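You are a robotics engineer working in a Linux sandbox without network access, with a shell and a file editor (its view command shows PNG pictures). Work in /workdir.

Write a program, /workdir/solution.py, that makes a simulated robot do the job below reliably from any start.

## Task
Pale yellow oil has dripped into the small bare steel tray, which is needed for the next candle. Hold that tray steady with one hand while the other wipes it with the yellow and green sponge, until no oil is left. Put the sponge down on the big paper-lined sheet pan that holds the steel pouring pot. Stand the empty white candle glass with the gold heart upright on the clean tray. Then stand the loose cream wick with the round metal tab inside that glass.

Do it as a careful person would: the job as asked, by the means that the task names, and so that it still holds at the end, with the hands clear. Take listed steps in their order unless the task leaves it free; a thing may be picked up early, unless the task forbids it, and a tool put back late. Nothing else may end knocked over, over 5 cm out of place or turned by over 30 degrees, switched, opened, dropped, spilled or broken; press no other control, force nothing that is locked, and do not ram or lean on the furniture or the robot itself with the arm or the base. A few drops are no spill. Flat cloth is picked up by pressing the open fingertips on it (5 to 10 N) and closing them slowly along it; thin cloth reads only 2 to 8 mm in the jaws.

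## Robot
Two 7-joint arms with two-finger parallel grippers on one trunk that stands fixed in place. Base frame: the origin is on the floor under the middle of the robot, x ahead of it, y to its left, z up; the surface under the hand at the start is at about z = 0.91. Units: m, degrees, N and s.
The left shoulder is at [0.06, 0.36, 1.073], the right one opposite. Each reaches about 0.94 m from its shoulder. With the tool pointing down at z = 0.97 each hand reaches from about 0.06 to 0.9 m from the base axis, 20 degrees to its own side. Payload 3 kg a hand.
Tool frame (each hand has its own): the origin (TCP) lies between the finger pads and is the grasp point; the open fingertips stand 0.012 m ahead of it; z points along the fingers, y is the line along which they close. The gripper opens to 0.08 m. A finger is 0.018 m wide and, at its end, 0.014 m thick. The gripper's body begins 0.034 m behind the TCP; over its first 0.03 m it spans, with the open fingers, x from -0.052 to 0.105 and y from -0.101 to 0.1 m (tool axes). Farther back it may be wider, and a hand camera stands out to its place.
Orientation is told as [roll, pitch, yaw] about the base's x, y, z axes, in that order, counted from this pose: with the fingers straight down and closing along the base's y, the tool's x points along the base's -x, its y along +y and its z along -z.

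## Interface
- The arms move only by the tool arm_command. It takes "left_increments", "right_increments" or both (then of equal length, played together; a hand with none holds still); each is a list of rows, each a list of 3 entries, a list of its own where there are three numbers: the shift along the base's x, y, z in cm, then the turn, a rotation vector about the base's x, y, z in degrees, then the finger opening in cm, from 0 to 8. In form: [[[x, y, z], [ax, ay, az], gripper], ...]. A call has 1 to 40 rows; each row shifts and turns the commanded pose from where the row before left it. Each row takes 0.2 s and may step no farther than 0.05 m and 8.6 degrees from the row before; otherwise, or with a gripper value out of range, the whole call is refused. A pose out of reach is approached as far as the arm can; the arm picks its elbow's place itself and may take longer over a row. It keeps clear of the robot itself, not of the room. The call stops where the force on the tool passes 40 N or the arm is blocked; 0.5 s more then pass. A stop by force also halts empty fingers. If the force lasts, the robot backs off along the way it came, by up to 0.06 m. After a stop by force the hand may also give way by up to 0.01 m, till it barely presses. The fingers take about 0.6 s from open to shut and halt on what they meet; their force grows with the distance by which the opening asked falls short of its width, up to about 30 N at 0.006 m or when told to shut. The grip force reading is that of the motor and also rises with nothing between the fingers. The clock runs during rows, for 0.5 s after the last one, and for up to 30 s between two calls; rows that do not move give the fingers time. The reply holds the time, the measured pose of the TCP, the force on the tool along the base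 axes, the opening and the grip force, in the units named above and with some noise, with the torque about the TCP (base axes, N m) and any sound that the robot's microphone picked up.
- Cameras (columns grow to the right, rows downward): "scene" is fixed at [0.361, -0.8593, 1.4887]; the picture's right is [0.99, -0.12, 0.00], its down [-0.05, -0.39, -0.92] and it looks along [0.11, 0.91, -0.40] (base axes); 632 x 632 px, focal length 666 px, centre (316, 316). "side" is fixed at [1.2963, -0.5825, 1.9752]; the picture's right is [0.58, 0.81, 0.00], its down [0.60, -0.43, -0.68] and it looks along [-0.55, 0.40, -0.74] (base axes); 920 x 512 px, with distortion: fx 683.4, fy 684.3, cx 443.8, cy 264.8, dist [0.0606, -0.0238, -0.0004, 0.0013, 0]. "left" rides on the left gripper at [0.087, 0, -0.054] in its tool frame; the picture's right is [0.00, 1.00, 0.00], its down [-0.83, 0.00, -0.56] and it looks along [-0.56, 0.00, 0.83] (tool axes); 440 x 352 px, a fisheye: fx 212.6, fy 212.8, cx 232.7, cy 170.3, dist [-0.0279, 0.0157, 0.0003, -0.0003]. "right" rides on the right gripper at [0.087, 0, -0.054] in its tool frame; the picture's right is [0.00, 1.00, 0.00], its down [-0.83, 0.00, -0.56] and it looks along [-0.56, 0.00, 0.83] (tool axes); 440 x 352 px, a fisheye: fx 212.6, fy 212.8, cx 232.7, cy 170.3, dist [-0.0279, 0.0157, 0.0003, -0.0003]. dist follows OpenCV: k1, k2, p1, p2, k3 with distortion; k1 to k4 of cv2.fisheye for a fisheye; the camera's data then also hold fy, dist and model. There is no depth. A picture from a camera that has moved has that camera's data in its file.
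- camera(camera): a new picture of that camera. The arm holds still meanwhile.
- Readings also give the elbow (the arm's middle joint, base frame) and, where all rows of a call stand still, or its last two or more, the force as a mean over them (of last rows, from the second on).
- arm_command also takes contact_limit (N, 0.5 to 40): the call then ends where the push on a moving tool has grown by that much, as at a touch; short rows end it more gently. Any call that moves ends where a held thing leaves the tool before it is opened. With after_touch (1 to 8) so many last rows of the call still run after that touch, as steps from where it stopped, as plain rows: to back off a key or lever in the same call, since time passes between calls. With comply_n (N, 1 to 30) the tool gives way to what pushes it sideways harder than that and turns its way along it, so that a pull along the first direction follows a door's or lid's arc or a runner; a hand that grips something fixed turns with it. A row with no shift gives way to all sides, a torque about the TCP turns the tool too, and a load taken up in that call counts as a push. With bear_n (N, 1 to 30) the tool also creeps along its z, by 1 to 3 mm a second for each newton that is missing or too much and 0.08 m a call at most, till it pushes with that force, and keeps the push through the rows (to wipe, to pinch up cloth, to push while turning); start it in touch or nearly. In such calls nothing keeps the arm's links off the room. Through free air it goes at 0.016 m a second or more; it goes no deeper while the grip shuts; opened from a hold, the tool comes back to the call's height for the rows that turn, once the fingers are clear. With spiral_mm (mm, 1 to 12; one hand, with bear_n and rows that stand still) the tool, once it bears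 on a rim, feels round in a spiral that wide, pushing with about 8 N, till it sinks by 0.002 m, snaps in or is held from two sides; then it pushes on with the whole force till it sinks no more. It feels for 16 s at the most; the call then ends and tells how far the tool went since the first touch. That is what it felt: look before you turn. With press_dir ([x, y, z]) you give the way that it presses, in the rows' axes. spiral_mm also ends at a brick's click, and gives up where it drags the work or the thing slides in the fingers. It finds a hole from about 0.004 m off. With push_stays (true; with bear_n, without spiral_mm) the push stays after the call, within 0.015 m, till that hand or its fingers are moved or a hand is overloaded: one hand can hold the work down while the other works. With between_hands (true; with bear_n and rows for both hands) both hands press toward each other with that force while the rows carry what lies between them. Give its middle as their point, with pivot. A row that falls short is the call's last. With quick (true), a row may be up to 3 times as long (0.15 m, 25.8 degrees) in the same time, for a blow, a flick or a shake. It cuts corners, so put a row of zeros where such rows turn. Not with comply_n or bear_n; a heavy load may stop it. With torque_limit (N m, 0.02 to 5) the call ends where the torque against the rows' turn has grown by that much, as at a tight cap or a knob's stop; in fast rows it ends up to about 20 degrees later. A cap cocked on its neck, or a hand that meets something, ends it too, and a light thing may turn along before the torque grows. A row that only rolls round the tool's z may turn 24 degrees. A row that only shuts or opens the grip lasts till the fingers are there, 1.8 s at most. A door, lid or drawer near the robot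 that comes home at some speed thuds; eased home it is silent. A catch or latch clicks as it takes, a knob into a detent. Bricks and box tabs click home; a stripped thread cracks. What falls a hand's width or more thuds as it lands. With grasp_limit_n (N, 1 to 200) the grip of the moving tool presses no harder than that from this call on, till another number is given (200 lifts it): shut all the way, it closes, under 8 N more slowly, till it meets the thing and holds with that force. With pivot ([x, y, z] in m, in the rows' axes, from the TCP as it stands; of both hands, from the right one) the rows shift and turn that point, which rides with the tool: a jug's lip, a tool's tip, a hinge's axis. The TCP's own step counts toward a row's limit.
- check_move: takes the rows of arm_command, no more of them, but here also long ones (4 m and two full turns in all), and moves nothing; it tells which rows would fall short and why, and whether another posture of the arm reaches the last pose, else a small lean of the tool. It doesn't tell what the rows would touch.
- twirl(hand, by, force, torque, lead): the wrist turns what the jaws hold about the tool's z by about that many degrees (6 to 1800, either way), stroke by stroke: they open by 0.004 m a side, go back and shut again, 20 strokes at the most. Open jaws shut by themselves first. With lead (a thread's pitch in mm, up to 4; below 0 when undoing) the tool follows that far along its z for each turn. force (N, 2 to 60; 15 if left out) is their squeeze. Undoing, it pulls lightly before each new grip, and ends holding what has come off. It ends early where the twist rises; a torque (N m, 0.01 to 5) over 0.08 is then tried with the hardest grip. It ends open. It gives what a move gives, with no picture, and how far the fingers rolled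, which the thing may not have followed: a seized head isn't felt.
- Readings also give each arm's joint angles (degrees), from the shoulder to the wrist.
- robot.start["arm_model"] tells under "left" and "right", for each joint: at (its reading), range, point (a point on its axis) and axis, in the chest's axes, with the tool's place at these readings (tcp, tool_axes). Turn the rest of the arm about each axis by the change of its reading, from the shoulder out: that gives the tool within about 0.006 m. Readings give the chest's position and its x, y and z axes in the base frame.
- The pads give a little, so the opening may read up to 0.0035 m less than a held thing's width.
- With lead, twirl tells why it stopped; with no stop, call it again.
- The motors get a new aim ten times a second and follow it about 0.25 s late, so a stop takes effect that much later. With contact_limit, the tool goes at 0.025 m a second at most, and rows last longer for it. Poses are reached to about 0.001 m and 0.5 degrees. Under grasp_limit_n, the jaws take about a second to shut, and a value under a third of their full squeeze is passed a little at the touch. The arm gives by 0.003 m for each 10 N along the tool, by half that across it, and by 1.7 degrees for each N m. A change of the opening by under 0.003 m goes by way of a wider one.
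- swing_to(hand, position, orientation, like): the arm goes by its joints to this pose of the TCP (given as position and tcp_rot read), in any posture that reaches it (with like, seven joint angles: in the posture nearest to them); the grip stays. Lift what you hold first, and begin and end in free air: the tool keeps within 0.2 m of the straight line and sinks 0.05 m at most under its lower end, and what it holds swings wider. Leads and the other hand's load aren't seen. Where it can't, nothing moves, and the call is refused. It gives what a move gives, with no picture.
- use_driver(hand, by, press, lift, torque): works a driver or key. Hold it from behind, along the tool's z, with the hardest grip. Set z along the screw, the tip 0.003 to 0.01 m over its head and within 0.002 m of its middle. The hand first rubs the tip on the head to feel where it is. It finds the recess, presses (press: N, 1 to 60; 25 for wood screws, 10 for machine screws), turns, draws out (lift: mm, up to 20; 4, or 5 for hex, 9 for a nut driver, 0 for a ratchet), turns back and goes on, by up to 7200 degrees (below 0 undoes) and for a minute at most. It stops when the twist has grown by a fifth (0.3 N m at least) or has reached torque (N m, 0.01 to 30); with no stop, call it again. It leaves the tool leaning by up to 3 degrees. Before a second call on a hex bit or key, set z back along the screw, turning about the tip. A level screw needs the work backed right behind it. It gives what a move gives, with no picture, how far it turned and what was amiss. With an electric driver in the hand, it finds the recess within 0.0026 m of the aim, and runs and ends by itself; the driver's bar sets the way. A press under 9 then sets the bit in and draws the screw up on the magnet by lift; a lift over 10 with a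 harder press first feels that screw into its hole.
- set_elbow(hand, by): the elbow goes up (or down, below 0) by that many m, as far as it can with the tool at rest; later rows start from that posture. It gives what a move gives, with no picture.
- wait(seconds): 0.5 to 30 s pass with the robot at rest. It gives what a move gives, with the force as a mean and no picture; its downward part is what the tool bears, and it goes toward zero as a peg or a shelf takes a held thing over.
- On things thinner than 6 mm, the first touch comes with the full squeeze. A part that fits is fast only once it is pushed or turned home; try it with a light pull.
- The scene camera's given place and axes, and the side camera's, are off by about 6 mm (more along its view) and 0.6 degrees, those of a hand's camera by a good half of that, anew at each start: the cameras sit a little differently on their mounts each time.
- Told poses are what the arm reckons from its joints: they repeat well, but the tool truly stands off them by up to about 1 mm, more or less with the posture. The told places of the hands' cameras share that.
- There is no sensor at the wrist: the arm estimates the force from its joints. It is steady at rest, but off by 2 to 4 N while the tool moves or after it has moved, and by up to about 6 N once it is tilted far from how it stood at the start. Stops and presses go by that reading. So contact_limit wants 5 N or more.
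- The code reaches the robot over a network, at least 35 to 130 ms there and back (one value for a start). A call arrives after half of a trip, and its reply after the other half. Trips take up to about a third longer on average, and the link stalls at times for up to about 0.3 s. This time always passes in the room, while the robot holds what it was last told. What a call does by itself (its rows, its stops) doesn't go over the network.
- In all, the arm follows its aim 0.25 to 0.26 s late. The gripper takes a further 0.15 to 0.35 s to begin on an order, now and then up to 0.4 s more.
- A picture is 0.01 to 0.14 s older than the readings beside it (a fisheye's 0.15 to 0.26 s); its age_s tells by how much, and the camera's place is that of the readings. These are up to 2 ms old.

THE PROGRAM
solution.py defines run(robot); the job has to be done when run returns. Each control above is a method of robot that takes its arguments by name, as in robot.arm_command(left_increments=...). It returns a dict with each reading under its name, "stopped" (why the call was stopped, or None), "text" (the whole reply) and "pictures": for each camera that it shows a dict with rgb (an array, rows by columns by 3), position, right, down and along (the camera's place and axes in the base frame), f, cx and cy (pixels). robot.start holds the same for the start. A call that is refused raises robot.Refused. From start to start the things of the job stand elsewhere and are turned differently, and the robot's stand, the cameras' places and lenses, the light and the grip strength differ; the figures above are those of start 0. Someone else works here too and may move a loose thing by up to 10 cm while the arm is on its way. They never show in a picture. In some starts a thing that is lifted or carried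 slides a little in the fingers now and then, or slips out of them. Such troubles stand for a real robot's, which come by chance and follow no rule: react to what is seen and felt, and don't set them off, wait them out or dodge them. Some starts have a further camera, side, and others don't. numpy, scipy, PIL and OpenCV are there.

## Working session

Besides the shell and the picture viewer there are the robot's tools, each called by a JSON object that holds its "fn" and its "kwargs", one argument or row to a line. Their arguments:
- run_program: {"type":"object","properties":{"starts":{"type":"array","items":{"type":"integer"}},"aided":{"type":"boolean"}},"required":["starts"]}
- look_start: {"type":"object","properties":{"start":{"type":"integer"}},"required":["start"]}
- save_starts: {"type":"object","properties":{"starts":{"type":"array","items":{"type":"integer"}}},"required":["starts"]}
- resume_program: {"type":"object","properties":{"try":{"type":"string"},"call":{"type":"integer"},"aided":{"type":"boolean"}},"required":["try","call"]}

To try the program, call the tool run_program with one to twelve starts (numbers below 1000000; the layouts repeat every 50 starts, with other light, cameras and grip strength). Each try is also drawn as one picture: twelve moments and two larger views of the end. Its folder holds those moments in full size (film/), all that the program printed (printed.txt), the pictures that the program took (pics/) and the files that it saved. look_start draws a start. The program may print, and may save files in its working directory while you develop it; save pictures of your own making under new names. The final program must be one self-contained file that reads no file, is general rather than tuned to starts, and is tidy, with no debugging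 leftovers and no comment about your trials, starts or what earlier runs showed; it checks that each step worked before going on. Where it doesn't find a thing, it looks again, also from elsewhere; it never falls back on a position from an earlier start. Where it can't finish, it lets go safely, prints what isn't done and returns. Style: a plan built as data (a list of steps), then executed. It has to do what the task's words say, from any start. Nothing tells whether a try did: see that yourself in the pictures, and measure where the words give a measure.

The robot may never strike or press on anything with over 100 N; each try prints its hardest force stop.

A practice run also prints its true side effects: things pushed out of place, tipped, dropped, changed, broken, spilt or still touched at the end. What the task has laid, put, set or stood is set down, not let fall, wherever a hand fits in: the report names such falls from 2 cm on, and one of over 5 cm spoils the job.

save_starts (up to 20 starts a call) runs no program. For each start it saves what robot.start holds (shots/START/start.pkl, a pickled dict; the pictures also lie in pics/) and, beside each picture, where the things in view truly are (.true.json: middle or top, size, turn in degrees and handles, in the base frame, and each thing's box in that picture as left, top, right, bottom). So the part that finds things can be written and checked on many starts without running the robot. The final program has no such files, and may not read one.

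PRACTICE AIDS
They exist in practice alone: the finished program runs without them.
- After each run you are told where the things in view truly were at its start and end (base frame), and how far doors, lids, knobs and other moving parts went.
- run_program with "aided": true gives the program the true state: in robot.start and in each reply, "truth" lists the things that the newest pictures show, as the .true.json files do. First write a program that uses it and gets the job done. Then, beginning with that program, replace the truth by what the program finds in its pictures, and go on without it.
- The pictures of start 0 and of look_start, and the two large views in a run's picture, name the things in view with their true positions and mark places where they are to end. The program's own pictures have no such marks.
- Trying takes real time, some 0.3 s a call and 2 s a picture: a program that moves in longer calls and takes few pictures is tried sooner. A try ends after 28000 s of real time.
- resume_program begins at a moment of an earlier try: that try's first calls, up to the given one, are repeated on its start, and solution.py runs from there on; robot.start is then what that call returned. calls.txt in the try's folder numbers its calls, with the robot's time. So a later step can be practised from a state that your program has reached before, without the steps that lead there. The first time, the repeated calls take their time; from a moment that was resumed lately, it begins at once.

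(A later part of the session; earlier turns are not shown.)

```bash
cd /workdir; cat src/e_steps.py
```

```text
# ---------------------------------------------------------------- what is known, and looking again

class Job:
    """The arms, and where each thing was last seen."""

    def __init__(self, robot):
        self.arms = Arms(robot)
        self.pan = self.tray = self.oil = self.sponge = self.glass = self.wick = None
        self.pan_views = []
        self.wipe = None            # the Wipe that was chosen
        self.sponge_home = None     # where the sponge was first taken from
        self.glass_slide = 0.0      # how far the held glass has slid down in the fingers
        self.wick_pinch = None      # how far from its tab the wick was picked up
        self.held_wick = None       # the wick's frame as seen from the hand that has it

    def sponge_hand(self):
        return next((hand for hand in HANDS if self.arms.load[hand] == 'sponge'), None)

    def find_wick(self, views, area):
        rims = [rim_balls(self.pan, PAN_HALF - 0.011, TABLE_Z + 0.017, 0.02),
                rim_balls(self.tray, TRAY_HALF - 0.004, TABLE_Z + 0.008, 0.008)]
        return find_lying_wick(views, area, np.vstack(rims))


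def lookouts(hand, near):
    """Poses to look from: over the place where the thing was last seen, then over the whole work area."""
    spots = [(0.44, 0.2 * SIDE[hand]), (0.66, 0.15 * SIDE[hand]), (0.66, -0.1 * SIDE[hand]), (0.44, -0.1 * SIDE[hand])]
    spots = spots if near is None else [near[:2]] + sorted(spots, key=lambda spot: length(near[:2] - spot))
    return [within_reach(hand, Pose([max(x - 0.02, 0.36), y, z], -turn * SIDE[hand], 5))
            for z, turn in ((1.15, 10), (1.09, 50)) for x, y in spots]


def search(job, hand, what, find, near=None):
    """Looks from one place after another until find sees the thing."""
    for pose in lookouts(hand, near):
        job.arms.travel(hand, pose)
        found = find([job.arms.look(hand)], WORK_AREA)
        if found is not None:
            return found
    raise Trouble(f"the {what} can't be seen")


def close_in(job, hand, what, find, thing, grip, hover):
    """Hovers over the grip and looks again, until the thing lies where the hand expects it. Returns where."""
    if thing is None or what in job.arms.loose_at:
        thing = search(job, hand, what, find, job.arms.loose_at.get(what, job.pan))
        job.arms.loose_at.pop(what, None)
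    for _ in range(5):
        expected = grip(thing)
        job.arms.travel(hand, within_reach(hand, expected.shifted(hover * UP)), height=1.04)
        thing = find([job.arms.look(hand)], around(expected.position, 0.2))
        if thing is None:
            thing = search(job, hand, what, find, expected.position)
        elif (length(grip(thing).position - expected.position) < 0.02
              and abs(wrap(grip(thing).angles[0] - expected.angles[0], 180)) < 15):
            return thing
    raise Trouble(f"the {what} doesn't stay in one place")


# ---------------------------------------------------------------- the steps

def survey(job):
    arms = job.arms
    views = [arms.view(hand, arms.robot.start['pictures'][hand]) for hand in HANDS]
    job.pan, job.tray = find_pan(views), find_tray(views)
    if job.pan is None:
        job.pan = search(job, 'right', 'sheet pan', find_pan)
    if job.tray is None:
        job.tray = search(job, 'left', 'tray', find_tray)
    over_tray = Pose([max(job.tray[0] - 0.04, 0.36), job.tray[1] + 0.06, 1.16], -15)
    over_pan = Pose([job.pan[0] - 0.07, min(job.pan[1] - 0.04, job.tray[1] - 0.24), 1.13], 10)
    arms.travel('left', over_tray, within_reach('right', over_pan))
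    close = [arms.look(hand) for hand in HANDS]
    job.pan_views = close[1:]
    job.glass = find_glass(close[1:], around(job.pan, 0.26))
    job.wick = job.find_wick(close[1:], around(job.pan, 0.26))
    job.sponge = find_sponge(close + views)
    tray = find_tray(close[:1], around(job.tray, 0.25))
    job.tray = job.tray if tray is None else tray
    job.oil = find_oil(close[:1] + views, job.tray)[0]
    if not len(job.oil):
        job.tray, job.oil = search(job, 'left', 'oil', find_oily_tray, job.tray)


def find_oily_tray(views, area):
    tray = find_tray(views, area)
    oil = () if tray is None else find_oil(views, tray)[0]
    return (tray, oil) if len(oil) else None


def pick_up_sponge(job, hand, next_yaw=None):
    arms = job.arms
    if job.sponge_hand() == OTHER[hand]:
        lay_sponge(job, OTHER[hand], sponge_grip(OTHER[hand], job.sponge_home))
    if job.sponge_hand() == hand:
        return
    arms.opening[hand] = 0.08
    job.sponge = close_in(job, hand, 'sponge', find_sponge, job.sponge,
                          lambda sponge: sponge_grip(hand, sponge, next_yaw), 0.1)
    job.sponge_home = job.sponge if job.sponge_home is None else job.sponge_home
    yaw = arms.pose(hand).angles[0]
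    grip = Pose(at_height(job.sponge, SPONGE_GRIP_Z), yaw + wrap(job.sponge[2] - yaw, 180), SPONGE_PITCH)
    arms.go(hand, grip.shifted(0.026 * UP), rest=0)
    if arms.feel(hand, grip, 7) and arms.pose(hand).position[2] > SPONGE_GRIP_Z + 0.006:
        raise Trouble('the fingers met something on their way round the sponge')
    arms.seize(hand, 'sponge', SPONGE_SQUEEZED)
    arms.go(hand, within_reach(hand, grip.shifted(0.05 * UP)), step=0.025, rest=0)


def lay_sponge(job, hand, rest):
    arms = job.arms
    arms.travel(hand, within_reach(hand, rest.shifted(0.025 * UP)), height=1.04)
    arms.feel(hand, rest.at_height(SPONGE_GRIP_Z - 0.002), 5)
    job.sponge = np.r_[arms.pose(hand).position[:2], rest.angles[0]]
    arms.release(hand, 0.049, 0.057, 0.074)
    arms.go(hand, arms.pose(hand).backed(0.03), within_reach(hand, rest.shifted(0.1 * UP)), step=0.018)


def take_sponge(job):
    job.wipe = choose_wipe(job.tray, job.oil, job.sponge_hand())
    pick_up_sponge(job, job.wipe.hand, job.wipe.yaw)


def waiting_pose(job):
    """Where the sponge waits beside the tray, far enough off not to be mirrored in it."""
    hand = job.wipe.hand
    return Pose([np.clip(job.tray[0], 0.42, 0.48), job.tray[1] + 0.29 * SIDE[hand], 1.04], job.wipe.yaw, SPONGE_PITCH)


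def inspect_tray(job):
    """The holding hand looks into the tray from two heights, and from other sides if glare hides the floor.

    Returns the oil, the share of the floor that could be judged, and whether the tray lay where it was expected.
    """
    arms, hand, hold = job.arms, OTHER[job.wipe.hand], job.wipe.hold
    inward = 0.05 * unit(at_height(job.tray, HOLD_Z) - hold.position)
    poses = [hold.shifted(0.17 * UP + inward), hold.shifted(0.09 * UP)]
    views, known = [], job.tray
    for pose in sorted(poses, key=lambda pose: length(pose.position - arms.pose(hand).position)):
        arms.travel(hand, pose, waiting_pose(job), height=1.01)
        views.append(arms.look(hand))
    tray = find_tray(views, around(known, 0.26))
    last = find_tray(views[-1:], around(known, 0.26))
    if tray is None or last is None or length(last[:2] - tray[:2]) > 0.012:
        tray = search(job, hand, 'tray', find_tray, known) if last is None else last
        views = [arms.look(hand)]
    job.tray = np.r_[tray[:2], known[2] + wrap(tray[2] - known[2], 180)]
    oil, judged = find_oil(views, job.tray)
    over = at_height(job.tray, 1.09)
    yaws = easy_yaw(hand, over) + np.array([-125, -45, 45, 125])
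    for yaw in sorted(yaws, key=lambda yaw: -abs(wrap(yaw - hold.angles[0]))):
        if judged < 0.85 and not len(oil):
            arms.travel(hand, Pose(over, yaw), waiting_pose(job), height=1.04)
            views.append(arms.look(hand))
            oil, judged = find_oil(views, job.tray)
    return oil, judged, length(job.tray[:2] - known[:2]) < 0.02 and abs(job.tray[2] - known[2]) < 10


def hold_tray(job):
    arms, hand = job.arms, OTHER[job.wipe.hand]
    arms.opening[hand] = HOLD_OPENING
    for _ in range(3):
        oil, _, in_place = inspect_tray(job)
        job.oil = oil if len(oil) else job.oil
        job.wipe = choose_wipe(job.tray, job.oil, job.wipe.hand)
        if job.wipe.hand == hand:
            raise Trouble('as the tray lies now, the hands have to change parts')
        if in_place:
            break
    hold = job.wipe.hold
    arms.travel(hand, hold.shifted(0.018 * UP), waiting_pose(job), height=0.98)
    if job.wipe.crowded:
        arms.lower_elbow(hand, 0.07)
    if not arms.feel(hand, hold.shifted(-0.007 * UP), 5) or arms.pose(hand).position[2] > HOLD_Z + 0.006:
        raise Trouble("the fingers didn't come down on the tray's floor")
    arms.go(hand, rest=6, bear_n=12, push_stays=True, press_dir=[0, 0, -1])


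def wipe_tray(job):
    arms, wipe = job.arms, job.wipe
    poses = [Pose(point, wipe.yaw, SPONGE_PITCH)
             for point in placed(job.tray, raised(wipe_strokes(wipe), SPONGE_GRIP_Z))]
    outward = 0.04 * unit(at_height(poses[0].position - wipe.hold.position, 0))
    job.sponge = np.r_[poses[0].position[:2], wipe.yaw]
    arms.go(wipe.hand, poses[0].shifted(outward + 0.05 * UP), poses[0].shifted(0.02 * UP), step=0.03, rest=0)
    arms.feel(wipe.hand, poses[0].shifted(-0.003 * UP), 5)
    bear = dict(bear_n=6, press_dir=[0, 0, -1])
    arms.go(wipe.hand, rest=5, **bear)
    for part in (poses[1:5], poses[5:10], poses[10:14], poses[14:]):       # a stroke ends early at the other arm
        z = max(arms.pose(wipe.hand).position[2], SPONGE_GRIP_Z - 0.002)
        arms.go(wipe.hand, *(pose.at_height(z) for pose in part), step=0.014, rest=0, slack=0.06, **bear)
    arms.go(wipe.hand, poses[-1].shifted(0.03 * UP), poses[-1].shifted(outward + 0.06 * UP), step=0.03, rest=0)


def check_tray_clean(job):
    oil, judged, _ = inspect_tray(job)
    if len(oil):
        job.oil = oil
        raise Trouble('oil is still to be seen in the tray')
    if judged < 0.7:
        raise Trouble("glare hides too much of the tray's floor")


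def put_sponge_on_pan(job):
    arms = job.arms
    posts = [] if job.glass is None else [glass_post(job.glass)]
    for hand in (job.sponge_hand() or 'right', 'right'):
        rest = sponge_rest(hand, job.pan_views, job.pan, job.wick, posts)
        if rest is not None:
            break
    else:
        arms.travel('right', lookouts('right', job.pan - [0.08, 0.08, 0])[0], height=1.04)
        job.pan_views = [arms.look('right')]
        raise Trouble('no bare paper is to be seen for the sponge')
    pick_up_sponge(job, hand, rest.angles[0])
    job.sponge = np.r_[rest.position[:2], rest.angles[0]]
    arms.travel(hand, within_reach(hand, rest.shifted(0.12 * UP)), height=1.04)
    view = arms.look(hand)
    under = placed(job.sponge, filled(SPONGE_HALF - 0.004, FLOOR_Z, 0.003))[None]
    if (view.read(view.paper, under) < -0.5).mean() > 0.02:
        job.pan_views = job.pan_views + [view, view]
        raise Trouble('something lies where the sponge was to go')
    lay_sponge(job, hand, rest)


def check_sponge_on_pan(job):
    hand = min(HANDS, key=lambda hand: length(job.arms.pose(hand).position[:2] - job.sponge[:2]))
    sponge = find_sponge([job.arms.look(hand)], around(job.sponge, 0.2))
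    job.sponge = search(job, 'right', 'sponge', find_sponge, job.sponge) if sponge is None else sponge
    if not lies_within(placed(job.sponge, outline(SPONGE_HALF, 0)), job.pan, PAPER_HALF + 0.012):
        raise Trouble("the sponge doesn't lie on the pan's paper")


def lies_within(points, flat, half):
    offsets = np.atleast_2d(points)[:, :2] - flat[:2]
    return all((np.abs(offsets @ heading(flat[2] + 90 * k)[:2]) <= half[k]).all() for k in (0, 1))


def lift_glass(job):
    """The right hand pinches the glass's wall and lifts it. Returns how far it slid down in the fingers."""
    arms = job.arms
    arms.opening['right'] = 0.034
    job.glass = close_in(job, 'right', 'glass', find_glass, job.glass, glass_grip, 0.098)
    grip = glass_grip(job.glass)
    arms.go('right', grip.shifted(0.044 * UP), rest=0)
    if arms.feel('right', grip) and arms.pose('right').position[2] > GLASS_GRIP_Z + 0.008:
        raise Trouble("the fingers met something on their way round the glass's wall")
    arms.seize('right', 'glass')
    seated = glass_hang(arms.look('right'), job.glass, arms.pose('right').position[2])
    arms.go('right', grip.shifted(0.045 * UP), step=0.015)
    return glass_hang(arms.look('right'), job.glass, arms.pose('right').position[2]) - seated


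def set_glass_down(job, place):
    arms = job.arms
    if not arms.feel('right', place.shifted(-0.008 * UP)):
        raise Trouble("the glass didn't meet anything to stand on")
    arms.release('right', 0.009, 0.034)
    arms.go('right', place.shifted(0.05 * UP), place.shifted(0.118 * UP), step=0.02)


def take_glass(job):
    """A glass that has slid far is set down and gripped anew."""
    if job.arms.load['right'] == 'glass':
        return
    for grips_left in (2, 1, 0):
        job.glass_slide = np.clip(lift_glass(job), 0, 0.025)
        if job.glass_slide < 0.009 or not grips_left:
            return
        print('the glass has slid in the fingers and is gripped anew')
        set_glass_down(job, glass_grip(job.glass))


def watch_tray(job):
    """The left hand looks at the tray from beside it. Tells whether the tray lay where it was expected."""
    arms, known = job.arms, job.tray
    for aside, yaw in ((0, -80), (-0.08, -62), (0.14, -104)):
        pose = Pose([max(known[0] - 0.02 + aside, 0.3), known[1] + 0.32, 1.16], yaw, -12)
        arms.go('left', *arms.route('left', pose))
        tray = find_tray([arms.look('left')], around(known, 0.28))
        if tray is not None:
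            if length(tray[:2] - known[:2]) < 0.015 and abs(wrap(tray[2] - known[2], 180)) < 8:
                return True
            job.tray = tray
            return False
    raise Trouble("the tray can't be seen")


def stand_glass_on_tray(job):
    """The glass is drawn back from its neighbours, clears the pan's rim with room to slide, and goes on low."""
    arms = job.arms
    start, low = arms.pose('right'), GLASS_GRIP_Z + job.glass_slide + 0.04
    if start.position[0] > job.pan[0] - 0.1:
        drawn = start.shifted([-0.09, 0, 0]).at_height(low + 0.02)
        place = glass_grip(job.tray).at_height(low + 0.02)
        past_rim = Pose((drawn.position + place.position) / 2, *(drawn.angles + place.angles) / 2)
        arms.go('right', start.at_height(low + 0.02), drawn, past_rim, place.at_height(low), step=0.02, rest=0)
    for _ in range(3):
        place = glass_grip(job.tray)
        arms.go('right', place.at_height(low), step=0.02)
        if watch_tray(job):
            break
    job.glass = job.tray[:2]
    set_glass_down(job, place)


def check_glass_on_tray(job):
    glass = find_glass([job.arms.look('right')], around(job.glass, 0.15))
    job.glass = search(job, 'right', 'glass', find_glass, job.glass) if glass is None else glass
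    watch_tray(job)
    if not lies_within(job.glass, job.tray, TRAY_FLOOR_HALF - GLASS_RADIUS + 0.008):
        raise Trouble("the glass doesn't stand on the tray's floor")


def look_into_glass(job):
    """The left hand looks from two sides, above a standing wick's tip. Returns the wick's frame, or None."""
    arms = job.arms
    for _ in range(2):
        over = Pose(at_height(job.glass, 1.125), bearing(at_height(job.glass, 0) - SHOULDER['left']))
        views = []
        for aside in (-0.045, 0.045):
            arms.travel('left', over.shifted(over.axes @ [-0.015, aside, 0]), height=1.11)
            views.append(arms.look('left'))
        glass = find_glass(views, around(job.glass, 0.15))
        if glass is None:
            raise Trouble("the glass can't be seen on the tray")
        job.glass, moved = glass, length(glass - job.glass)
        if moved < 0.025:
            break
    return find_wick_in_glass(views, job.glass)


def pinch_tip(job, wick):
    """The left hand takes the wick by its tip, and tries a little to either side if it closes on nothing."""
    arms = job.arms
    for miss in (0, 0.011, -0.011):
        grip = tip_grip(wick).shifted(miss * wick.axes[:, 1])
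        arms.go('left', grip.backed(0.04), grip, step=0.016)
        if arms.closes_on('left', 'wick'):
            job.held_wick = relative(wick, tip_grip(wick))
            return
    arms.go('left', grip.backed(0.05), step=0.016)
    raise Trouble("the left hand didn't get hold of the wick's tip")


def take_wick_out_of_glass(job):
    """A wick that has got loose may lean in the glass. The left hand then lifts it out."""
    arms = job.arms
    wick = look_into_glass(job) if 'wick' in arms.loose_at else None
    if wick is not None:
        arms.opening['left'] = 0.04
        arms.travel('left', tip_grip(wick).backed(0.06), height=1.12)
        pinch_tip(job, wick)
        del arms.loose_at['wick']
        arms.go('left', arms.pose('left').shifted(0.125 * UP), step=0.018, rest=0)


def reach_round_wick(job, along, opening):
    """Lowers the right hand's fingers round the lying wick at this place. Tells whether they had room."""
    arms = job.arms
    arms.opening['right'] = opening
    job.wick = close_in(job, 'right', 'wick', job.find_wick, job.wick, lambda wick: wick_grip(wick, along), 0.11)
    grip = wick_grip(job.wick, along)
    if gap_to_posts(arm_balls('right', grip, opening), [glass_post(job.glass)]) < 0:
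        return False
    arms.go('right', grip.shifted(0.036 * UP), step=0.03, rest=0)
    arms.feel('right', grip.shifted(-0.008 * UP), 5)
    return arms.pose('right').position[2] < WICK_GRIP_Z + 0.005


def take_wick(job):
    arms = job.arms
    if 'wick' in arms.load.values():
        return
    job.wick_pinch = next((along for along, opening in WICK_PINCHES if reach_round_wick(job, along, opening)), None)
    if job.wick_pinch is None:
        raise Trouble('there is no room for the fingers round the wick')
    grip = wick_grip(job.wick, job.wick_pinch)
    arms.go('right', grip.at_height(arms.pose('right').position[2] + 0.0005), rest=0)
    arms.seize('right', 'wick')
    job.held_wick = relative(job.wick, grip)
    arms.go('right', within_reach('right', grip.shifted(0.05 * UP)), step=0.017, rest=0)


def hand_wick_over(job):
    """The left hand looks at the offered wick from two sides, then takes it by the tip."""
    arms = job.arms
    if arms.load['left'] == 'wick':
        return
    offer = offering_pose(job.held_wick)
    ready = tip_grip(carried(job.held_wick, offer)).backed(0.05)
    aside = 0.05 * ready.axes[:, 1]
    arms.opening['left'] = 0.04
    arms.travel('right', offer, ready.backed(0.05).shifted(0.03 * UP), height=1.04, step=0.03)
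    views = []
    for pose in (ready.shifted(aside), ready.shifted(-aside)):
        arms.go('left', pose, step=0.035)
        views.append(arms.look('left'))
    wick = carried(job.held_wick, arms.pose('right'))
    pinch_tip(job, refit_wick(views, wick, job.wick_pinch, [5, 2, 10])
              or refit_wick(views, wick, job.wick_pinch, [18, 3, 15]) or wick)
    arms.release('right', 0.03)
    arms.go('right', arms.pose('right').backed(0.05), step=0.017, rest=0)
    arms.opening['right'] = 0.08


def sees_held_wick(job, view, turn):
    """Tells whether the view shows the wick in the left hand, turned by about so much at most, and notes how."""
    hand = job.arms.pose('left')
    wick = refit_wick([view], carried(job.held_wick, hand), WICK_TIP_GRIP, turn)
    job.held_wick = job.held_wick if wick is None else relative(wick, hand)
    return wick is not None


def hang_wick(job, height, *turns):
    """Hangs the wick upright with its tab at this height over the glass's middle, as the left camera sees both."""
    arms = job.arms
    for _ in range(4):
        arms.go('left', standing_pose(job.held_wick, at_height(job.glass, height)), step=0.018)
        view = arms.look('left')
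        if not any(sees_held_wick(job, view, turn) for turn in turns):
            raise Trouble("the wick isn't seen hanging from the fingers as it should")
        glass = find_glass([view], around(job.glass, 0.14))
        if glass is None:
            raise Trouble("the glass can't be seen under the wick")
        job.glass, moved = glass, length(glass - job.glass)
        if moved < 0.012 and lean_of(carried(job.held_wick, arms.pose('left'))) < 3:
            return


def hang_wick_over_glass(job):
    """The left camera can't judge a twist or a lean toward itself well, so the right one looks from the side."""
    arms, height = job.arms, FLOOR_Z + GLASS_HEIGHT + 0.025
    ready = standing_pose(job.held_wick, at_height(job.glass, height) - [0, 0.08, 0])
    aside = Pose(at_height(job.glass, 1.1) - [0, 0.27, 0], 85, -50)
    arms.travel('left', ready, aside, height=ready.position[2], step=0.025)
    hang_wick(job, height, [3, 2, 3], [15, 12, 10])
    arms.go('right', aside.at(at_height(job.glass, 1.07) - [0, 0.12, 0]))
    sees_held_wick(job, arms.look('right'), [4, 0.3, 12])
    arms.go('right', aside, rest=0)


def stand_wick_in_glass(job):
    arms, floor = job.arms, FLOOR_Z + GLASS_FOOT + 0.001
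    hang_wick(job, floor + 0.018, [0.5, 1, 1])
    tilted = Frame(job.held_wick.position, job.held_wick.axes @ turned(WICK_SET_BACK))
    pose = standing_pose(tilted, at_height(job.glass, floor))
    arms.go('left', pose.shifted(0.009 * UP))
    if not arms.feel_lightly('left', pose.shifted(-0.016 * UP)):
        raise Trouble("the wick's tab didn't meet the glass's floor")
    arms.release('left', *np.arange(0.0055, 0.058, 0.0037))      # the wick leans on a finger until it stands
    arms.loose_at['wick'] = arms.pose('left').position
    arms.go('left', arms.pose('left').backed(0.05), step=0.015, rest=0)


def check_wick_in_glass(job):
    wick = look_into_glass(job)
    if wick is None or lean_of(wick) > 5:
        raise Trouble("the wick isn't seen standing in the glass")


def put_back(job):
    """What is still held is lowered where it was taken from until it touches, and let go."""
    arms = job.arms
    for hand in HANDS:
        if arms.load[hand] is not None:
            place = arms.taken_at[hand]
            arms.travel(hand, within_reach(hand, place.shifted(0.03 * UP)), height=1.04, step=0.02)
            arms.feel(hand, place.at_height(TABLE_Z + 0.012), 5)
            arms.release(hand, arms.width(hand) + 0.006, min(arms.width(hand) + 0.03, 0.08))
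            arms.go(hand, within_reach(hand, arms.pose(hand).backed(0.06)), step=0.018)


def clear_hands(job):
    job.arms.travel('left', PARK['left'], height=1.13)


# ---------------------------------------------------------------- the plan

Stage = namedtuple('Stage', 'aim steps tries')

PLAN = [
    Stage('find the things', [survey], 2),
    Stage('wipe the oil out of the tray', [take_sponge, hold_tray, wipe_tray, check_tray_clean], 4),
    Stage('put the sponge down on the sheet pan', [put_sponge_on_pan, check_sponge_on_pan], 4),
    Stage('stand the glass on the tray', [take_glass, stand_glass_on_tray, check_glass_on_tray], 5),
    Stage('stand the wick in the glass', [take_wick_out_of_glass, take_wick, hand_wick_over, hang_wick_over_glass,
                                          stand_wick_in_glass, check_wick_in_glass], 6),
]
ENDING = Stage('let go and take the hands away', [put_back, clear_hands], 3)


def carry_out(job, stage):
    """Runs the stage's steps in order, from the first again after any trouble. Tells whether they all worked."""
    for _ in range(stage.tries):
        try:
            for step in stage.steps:
                step(job)
            return True
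        except (Trouble, job.arms.robot.Refused) as trouble:
            print(f'{stage.aim}: {trouble}')
            job.arms.rise()
    return False


def run(robot):
    job = Job(robot)
    undone = list(PLAN)
    while undone and carry_out(job, undone[0]):
        undone.pop(0)
    if not carry_out(job, ENDING):
        undone.append(ENDING)
    print('Not done: ' + '; '.join(stage.aim for stage in undone) if undone else 'Done.')
```

```bash
cd /workdir; cat src/a_geometry.py src/c_choices.py
```

```text
"""Wipe the oil out of the steel tray, then stand the candle glass on it and the wick in the glass.

Lengths are in metres and angles in degrees. Things are found by laying their known shapes over the
pictures of the hand cameras. The job is the list PLAN at the end of this file.
"""
import math
from collections import namedtuple

import cv2
import numpy as np
from scipy.spatial.transform import Rotation

# ---------------------------------------------------------------- sizes

TABLE_Z = 0.910
FLOOR_Z = 0.913                             # the paper in the pan, and the floor of the tray
WORK_AREA = (0.20, 1.04, -0.50, 0.46)       # where things are looked for: x from, to, y from, to
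TRAY_HALF = np.array([0.100, 0.070])
TRAY_FLOOR_HALF = np.array([0.088, 0.059])
PAN_HALF = np.array([0.2275, 0.165])
PAPER_HALF = np.array([0.198, 0.138])
SPONGE_HALF = np.array([0.045, 0.030])
SPONGE_HEIGHT = 0.032
GLASS_RADIUS, GLASS_HEIGHT, GLASS_FOOT = 0.040, 0.087, 0.014
WICK_LENGTH, TAB_RADIUS = 0.149, 0.0095
WICK_BOW = np.polyfit([0, 0.026, 0.046, 0.066, 0.086, 0.106, 0.126, 0.149],
                      [0, 0.0052, 0.0099, 0.014, 0.0159, 0.0145, 0.0105, 0.0044], 5)

HANDS = ('left', 'right')
SIDE = {'left': 1, 'right': -1}
OTHER = {'left': 'right', 'right': 'left'}
SHOULDER = {hand: np.array([0.06, 0.36 * SIDE[hand], 1.073]) for hand in HANDS}
UPPER_ARM, FOREARM = 0.327, 0.393
UP = np.array([0.0, 0.0, 1.0])
FINGERS_DOWN = np.diag([-1.0, 1.0, -1.0])


# ---------------------------------------------------------------- geometry

def heading(yaw):
    """The level unit vector(s) at this yaw."""
    yaw = np.radians(yaw)
    return np.stack([np.cos(yaw), np.sin(yaw), 0 * yaw], -1)


def bearing(vector):
    return math.degrees(math.atan2(vector[1], vector[0]))


def wrap(angle, period=360):
    return (angle + period / 2) % period - period / 2


def length(vector):
    return float(np.linalg.norm(vector))


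def unit(vectors):
    return vectors / (np.linalg.norm(vectors, axis=-1, keepdims=True) + 1e-12)


def turned(rotation_vector):
    return Rotation.from_rotvec(rotation_vector, degrees=True).as_matrix()


def at_height(point, z):
    return np.array([point[0], point[1], z])


def placed(flat, points):
    """Points (u, v, z) of a thing that lies at flat = (x, y, yaw); flat may be a stack of such."""
    flat, points = np.asarray(flat, float)[..., None, :], np.asarray(points, float)
    cos, sin = np.cos(np.radians(flat[..., 2])), np.sin(np.radians(flat[..., 2]))
    u, v, z = points.T
    return np.stack([flat[..., 0] + cos * u - sin * v, flat[..., 1] + sin * u + cos * v, z + 0 * cos], -1)


def outline(half, z, step=0.008):
    """Points along the sides of a rectangle."""
    us, vs = (np.linspace(-h, h, int(2 * h / step) + 2)[1:-1] for h in half)
    return np.array([[u, s * half[1], z] for u in us for s in (-1, 1)]
                    + [[s * half[0], v, z] for v in vs for s in (-1, 1)])


def filled(half, z, step=0.012):
    """Points all over a rectangle."""
    us, vs = (np.linspace(-h, h, int(2 * h / step) + 2) for h in half)
    return np.array([[u, v, z] for u in us for v in vs])


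def grid(area, step):
    """The (x, y) of a raster over the area, with x along the rows."""
    return np.stack(np.meshgrid(np.arange(area[0], area[1], step), np.arange(area[2], area[3], step),
                                indexing='ij'), -1)


def raised(points, z):
    return np.concatenate([points[..., :2], np.full(points.shape[:-1] + (1,), z)], -1)


def around(point, reach):
    return (point[0] - reach, point[0] + reach, point[1] - reach, point[1] + reach)


def maximise(score, start, spread, rounds=7, count=120):
    """Cross-entropy search. score rates a stack of candidates; returns the best one and its score."""
    random = np.random.default_rng(0)
    best, spread = np.array(start, float), np.array(spread, float)
    for _ in range(rounds):
        candidates = best + spread * random.standard_normal((count, len(best)))
        candidates[0] = best
        scores = score(candidates)
        order = np.argsort(-scores)
        best = candidates[order[0]]
        spread = 0.75 * candidates[order[:max(8, count // 20)]].std(0) + 0.25 * spread
    return best, float(scores[order[0]])


class Pose:
    """A pose of a tool. The yaw isn't wrapped, so it also tells which way round the wrist is wound."""

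    def __init__(self, position, yaw=0.0, pitch=0.0, roll=0.0):
        self.position = np.array(position, float)
        self.angles = np.array([yaw, pitch, roll], float)
        self.axes = Rotation.from_euler('xyz', [roll, pitch, yaw], degrees=True).as_matrix() @ FINGERS_DOWN

    @classmethod
    def from_axes(cls, position, axes, near_yaw):
        roll, pitch, yaw = Rotation.from_matrix(axes @ FINGERS_DOWN).as_euler('xyz', degrees=True)
        return cls(position, near_yaw + wrap(yaw - near_yaw), pitch, roll)

    def at(self, position):
        return Pose(position, *self.angles)

    def shifted(self, shift):
        return self.at(self.position + shift)

    def at_height(self, z):
        return self.at(at_height(self.position, z))

    def backed(self, distance):
        return self.shifted(-distance * self.axes[:, 2])


Frame = namedtuple('Frame', 'position axes')


def relative(frame, base):
    """The frame as seen from the base."""
    return Frame((frame.position - base.position) @ base.axes, base.axes.T @ frame.axes)


def carried(frame, base):
    """Where a frame that rides on the base is in the room."""
    return Frame(base.position + base.axes @ frame.position, base.axes @ frame.axes)


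def wick_shape(along):
    """Points of the wick in its own frame: the origin is the tab, z stands on the tab, the wick bows toward x."""
    along = np.asarray(along, float)
    return np.stack([np.polyval(WICK_BOW, along), 0 * along, along], -1)


def wick_point(wick, along):
    return wick.position + wick.axes @ wick_shape(along)


def wick_direction(wick, along):
    """The direction, toward the tip, of the nearly straight half of the wick that holds this point."""
    start, end = (0.01, 0.066) if along < WICK_LENGTH / 2 else (0.086, WICK_LENGTH)
    return unit(wick_point(wick, end) - wick_point(wick, start))


def lean_of(wick):
    return math.degrees(math.acos(min(wick.axes[2, 2], 1)))


def lying_wicks(flats, bow):
    """The frames of wicks that rest on the tab's edge, the bow and the tip, bowed to the left (1) or the right (-1).

    flats holds the (x, y, yaw) of their middles.
    """
    along = unit(heading(flats[:, 2]) - 0.052 * UP)
    across = bow * heading(flats[:, 2] + 90)
    tabs = raised(flats[:, :2] - WICK_LENGTH / 2 * along[:, :2], FLOOR_Z + TAB_RADIUS - 0.001)
    return Frame(tabs, np.stack([across, np.cross(along, across), along], -1) @ turned(-9 * bow * UP))


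def standing_wicks(glass, places):
    """The frames of wicks that stand in the glass. places holds the tab's (x, y) from its middle, and the yaw."""
    return Frame(raised(glass + places[:, :2], FLOOR_Z + GLASS_FOOT + 0.001), turned(places[:, 2:3] * UP))


def leaning_wicks(glass, places):
    """The same for wicks that lean on the rim toward that yaw. A fourth figure is the wick's turn about itself."""
    tabs, outward = raised(glass + places[:, :2], FLOOR_Z + GLASS_FOOT + 0.004), heading(places[:, 2])
    along = unit(at_height(glass, FLOOR_Z + GLASS_HEIGHT) + (GLASS_RADIUS - 0.004) * outward - tabs)
    across = unit(np.cross(along, outward))
    straight = np.stack([np.cross(across, along), across, along], -1)
    return Frame(tabs, straight @ turned(places[:, 3:] * UP) @ turned([0, -10.4, 0]))      # the bow meets the rim


# ---------------------------------------------------------------- the robot's shape and reach

GRIPPER_BALLS = np.array(
    [[0, y, z, r] for y in np.linspace(-0.078, 0.078, 7) for z, r in ((-0.058, 0.025), (-0.08, 0.03))]
    + [[-0.038, 0, -0.053, 0.02], [-0.038, 0, -0.072, 0.02], [0.094, 0, -0.064, 0.02], [0.06, 0, -0.085, 0.012],
       [0, 0.05, -0.125, 0.035], [0, -0.05, -0.125, 0.035]]
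    + [[0, 0, z, 0.05] for z in (-0.125, -0.17, -0.215, -0.26)])
FOREARM_SHARES = (0, 0.15, 0.3, 0.5)


def finger_balls(opening):
    return np.array([[0, s * (opening / 2 + out), z, r] for s in (-1, 1)
                     for out, z, r in ((0.007, 0.003, 0.010), (0.012, -0.009, 0.011), (0.017, -0.022, 0.013))])


def balls_on(pose, balls):
    return np.c_[pose.position + balls[:, :3] @ pose.axes.T, balls[:, 3]]


def wrist_and_elbow(hand, pose):
    shoulder, along = SHOULDER[hand], pose.axes[:, 2]
    flange, elbow = pose.position - 0.207 * along, shoulder + UPPER_ARM * UP
    for _ in range(3):
        wrist = flange + 0.088 * unit(elbow - flange - along * ((elbow - flange) @ along))
        span, line = min(length(wrist - shoulder), UPPER_ARM + FOREARM), unit(wrist - shoulder)
        ahead = (UPPER_ARM ** 2 - FOREARM ** 2 + span ** 2) / (2 * span)
        elbow = shoulder + ahead * line + math.sqrt(max(UPPER_ARM ** 2 - ahead ** 2, 0)) * unit(UP - line * line[2])
    return wrist, elbow


def spare_reach(hand, pose):
    """How much farther the arm could stretch; below 0 the pose is out of reach."""
    return UPPER_ARM + FOREARM - 0.006 - length(wrist_and_elbow(hand, pose)[0] - SHOULDER[hand])


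def within_reach(hand, pose):
    """The pose, drawn toward the shoulder as far as the arm needs."""
    lack = max(0.01 - spare_reach(hand, pose), 0)
    return pose.shifted(1.1 * lack * heading(bearing(SHOULDER[hand] - pose.position)))


def arm_balls(hand, pose, opening):
    """Balls (x, y, z, radius) that fill the fingers, the hand and the forearm."""
    local = np.vstack([GRIPPER_BALLS, finger_balls(opening)])
    wrist, elbow = wrist_and_elbow(hand, pose)
    forearm = [[*(wrist + t * (elbow - wrist)), 0.075] for t in FOREARM_SHARES]
    return np.vstack([balls_on(pose, local), forearm])


def gap_between(balls, others):
    apart = np.linalg.norm(balls[:, None, :3] - others[None, :, :3], axis=-1)
    return float((apart - balls[:, None, 3] - others[None, :, 3]).min())


def gap_to_posts(balls, posts):
    """The least gap between the balls and upright cylinders (x, y, radius, top)."""
    gaps = [np.hypot(np.maximum(np.hypot(balls[:, 0] - x, balls[:, 1] - y) - radius, 0),
                     np.maximum(balls[:, 2] - top, 0)) - balls[:, 3] for x, y, radius, top in posts]
    return float(np.min(gaps)) if gaps else 1.0


def easy_yaw(hand, point):
    """The yaw in the middle of the wrist's range at this place."""
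    return bearing(point - SHOULDER[hand]) - 45 * SIDE[hand]


def wrist_yaw(hand, point, yaw):
    """This yaw as the wrist can take it at that place, or None."""
    turn = wrap(yaw - easy_yaw(hand, point))
    return easy_yaw(hand, point) + turn if abs(turn) < 140 else None


# ---------------------------------------------------------------- choosing grips and places

SPONGE_GRIP_Z, SPONGE_PITCH, SPONGE_SQUEEZED = 0.937, -18, 0.04
HOLD_Z, HOLD_PITCH, HOLD_OPENING = 0.927, -18, 0.04
GLASS_GRIP_Z, GLASS_PITCH = 0.977, -22
WICK_GRIP_Z = 0.926
WICK_PINCHES = [(0.028, 0.024), (0.06, 0.02), (0.016, 0.013)]       # to pick it up: how far from the tab, how open
WICK_TIP_GRIP = 0.135                           # how far from the tab it is held to be stood
WICK_SET_BACK = [0, 4, 0]                       # it topples easily toward its bow, so it is set down leaning away

Wipe = namedtuple('Wipe', 'hand yaw low high hold crowded')


def choose_wipe(tray, oil, hand=None):
    """Which hand wipes, between which (u, v) the sponge's middle goes, and where the other hand presses.

    The hands face each other along the tray, with the holding one at the end that is free of oil.
    The given hand keeps the sponge if there is room for it.
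    """
    end = 1 if oil[:, 0].mean() > 0 else -1
    room = TRAY_FLOOR_HALF - SPONGE_HALF - [0.003, 0.005]
    middle = (oil.min(0) + oil.max(0)) / 2
    low, high = (np.clip(middle + sign * np.array([0.01, 0.03]), -room, room) for sign in (-1, 1))
    low[0], high[0] = np.sort(end * np.maximum(end * np.array([low[0], high[0]]), 0.02))
    centre, options = at_height(tray, FLOOR_Z), []
    for wiper in HANDS:
        yaws = [wrist_yaw(wiper, centre, tray[2] + turn) for turn in (0, 180)]
        for yaw in (yaw for yaw in yaws if yaw is not None):
            corners = placed(tray, [[u, v, SPONGE_GRIP_Z] for u in (low[0], high[0]) for v in (low[1], high[1])])
            swept = np.vstack([arm_balls(wiper, Pose(corner, yaw, SPONGE_PITCH), 0.045) for corner in corners])
            for turn in (-30, -15, 0, 15, 30, 150, 165, 180, 195, 210):
                hold_yaw = wrist_yaw(OTHER[wiper], centre, tray[2] + turn)
                tips = np.abs(placed([0, 0, turn], filled([0.009, HOLD_OPENING / 2 + 0.014], 0))[:, :2]).max(0)
                u, v = TRAY_FLOOR_HALF - 0.003 - tips
                for aside in (-v, 0, v) if hold_yaw is not None else ():
                    hold = Pose(placed(tray, [[-end * u, aside, HOLD_Z]])[0], hold_yaw, HOLD_PITCH)
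                    holder = arm_balls(OTHER[wiper], hold, HOLD_OPENING)
                    gap, crowded = gap_between(swept, holder), gap_between(swept, holder[-len(FOREARM_SHARES):]) < 0.045
                    options.append((min(gap, 0.04) + 0.1 * gap - 0.1 * abs(aside)
                                    + (0.03 if wiper == hand else 0.008 if wiper == 'right' else 0),
                                    Wipe(wiper, yaw, low, high, hold, crowded)))
    return max(options, key=lambda option: option[0])[1]


def wipe_strokes(wipe):
    """The sponge's way as (u, v): from the oil's middle outward, then in lanes across and along the tray."""
    shares = [(0.5, 0.5), (0.2, 0.3), (0.8, 0.3), (0.8, 0.7), (0.2, 0.7),
              (0, 0), (1, 0), (1, 1), (0, 1), (0, 0), (0.5, 0), (0.5, 1), (1, 1), (1, 0),
              (0, 0.25), (1, 0.5), (0, 0.75), (0.5, 0.5)]
    return wipe.low + np.array(shares) * (wipe.high - wipe.low)


def sponge_grip(hand, sponge, next_yaw=None):
    """The pose that takes the sponge across its width with the least turning of the wrist."""
    point = at_height(sponge, SPONGE_GRIP_Z)
    easy = bearing(point - SHOULDER[hand])
    wanted = easy if next_yaw is None else (2 * easy + next_yaw) / 3
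    yaws = [wrist_yaw(hand, point, sponge[2] + turn) for turn in (0, 180)]
    return Pose(point, min((yaw for yaw in yaws if yaw is not None), key=lambda yaw: abs(yaw - wanted)), SPONGE_PITCH)


def sponge_rest(hand, views, pan, wick, posts):
    """The pose that lays the sponge on bare paper in the pan, clear of the wick and the posts, or None."""
    step = 0.003
    cells, room = free_paper(views, pan, step)
    if wick is not None:
        for point in [wick_point(wick, along) for along in np.linspace(0, WICK_LENGTH, 16)]:
            room = np.minimum(room, np.linalg.norm(cells - point[:2], axis=-1) - 0.028)
    footprint = np.vstack([filled(SPONGE_HALF, 0, step / 2), filled([0.009, 0.036], 0, step / 2)])
    far = np.linalg.norm(cells - SHOULDER[hand][:2], axis=-1)
    options = []
    for yaw in bearing(at_height(pan, 0) - SHOULDER[hand]) + np.arange(-60, 61, 6):
        clearance = cv2.erode(np.float32(room), np.uint8(stamp(footprint, yaw, step) > 0))
        merit = np.where(clearance > 0.002, np.minimum(clearance, 0.009) - 0.08 * far, -1)
        row, column = np.unravel_index(merit.argmax(), merit.shape)
        level = Pose(at_height(cells[row, column], SPONGE_GRIP_Z + 0.003), yaw, SPONGE_PITCH)
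        hinge = np.cross(UP, heading(bearing(SHOULDER[hand] - level.position)))
        for lean in (0, 5, 10) if merit[row, column] > -1 else ():
            pose = Pose.from_axes(level.position, turned(lean * hinge) @ level.axes, yaw)
            if spare_reach(hand, pose) > -0.003 and gap_to_posts(arm_balls(hand, pose, 0.074), posts) > 0.01:
                options.append((merit[row, column] - 0.0004 * lean, pose))
    return max(options, key=lambda option: option[0])[1] if options else None


def glass_grip(centre):
    """The right hand pinches the wall on its own side and leans back toward its shoulder."""
    yaw = bearing(at_height(centre, 0) - SHOULDER['right'])
    return Pose(at_height(centre, GLASS_GRIP_Z) + (GLASS_RADIUS - 0.002) * heading(yaw - 90), yaw, GLASS_PITCH)


def glass_post(centre):
    return (centre[0], centre[1], GLASS_RADIUS, FLOOR_Z + GLASS_HEIGHT)


def wick_grip(wick, along):
    """The right hand pinches the lying wick near the tab, which leaves the tip free for the left.

    The fingers stand as upright as the reach allows, so that the wick lies well inside the pads.
    """
    point = at_height(wick_point(wick, along), WICK_GRIP_Z)
    easy = easy_yaw('right', point)
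    yaw = easy + np.clip(wrap(bearing(wick_direction(wick, along)) - easy), -155, 155)
    poses = [Pose(point, yaw, pitch) for pitch in range(-3, -16, -2)]
    return next((pose for pose in poses if spare_reach('right', pose) > 0.004), poses[-1])


def offering_pose(held):
    """The pose in which the right hand points the held wick's tip up and toward the left hand."""
    poses = [Pose([0.48, -0.12, 1.06], yaw, -45) for yaw in range(30, 150, 3)]
    return min(poses, key=lambda pose: abs(bearing(wick_direction(carried(held, pose), WICK_TIP_GRIP)) - 90))


def tip_grip(wick):
    """The left hand takes the tip with its fingers along the wick, closing in the plane of its bow."""
    along, point = -wick_direction(wick, WICK_TIP_GRIP), wick_point(wick, WICK_TIP_GRIP)
    easy = easy_yaw('left', point)
    poses = [Pose.from_axes(point, np.c_[normal, np.cross(along, normal), along], easy)
             for normal in (wick.axes[:, 1], -wick.axes[:, 1])]
    return min(poses, key=lambda pose: abs(pose.angles[0] - easy))


def standing_pose(held, tab):
    """The pose in which the left hand holds the wick upright with its tab at this point."""
    yaw = bearing(tab - SHOULDER['left'])
    axes = turned((yaw - Pose.from_axes(tab, held.axes.T, 0).angles[0]) * UP) @ held.axes.T
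    return Pose.from_axes(tab - axes @ held.position, axes, yaw)
```

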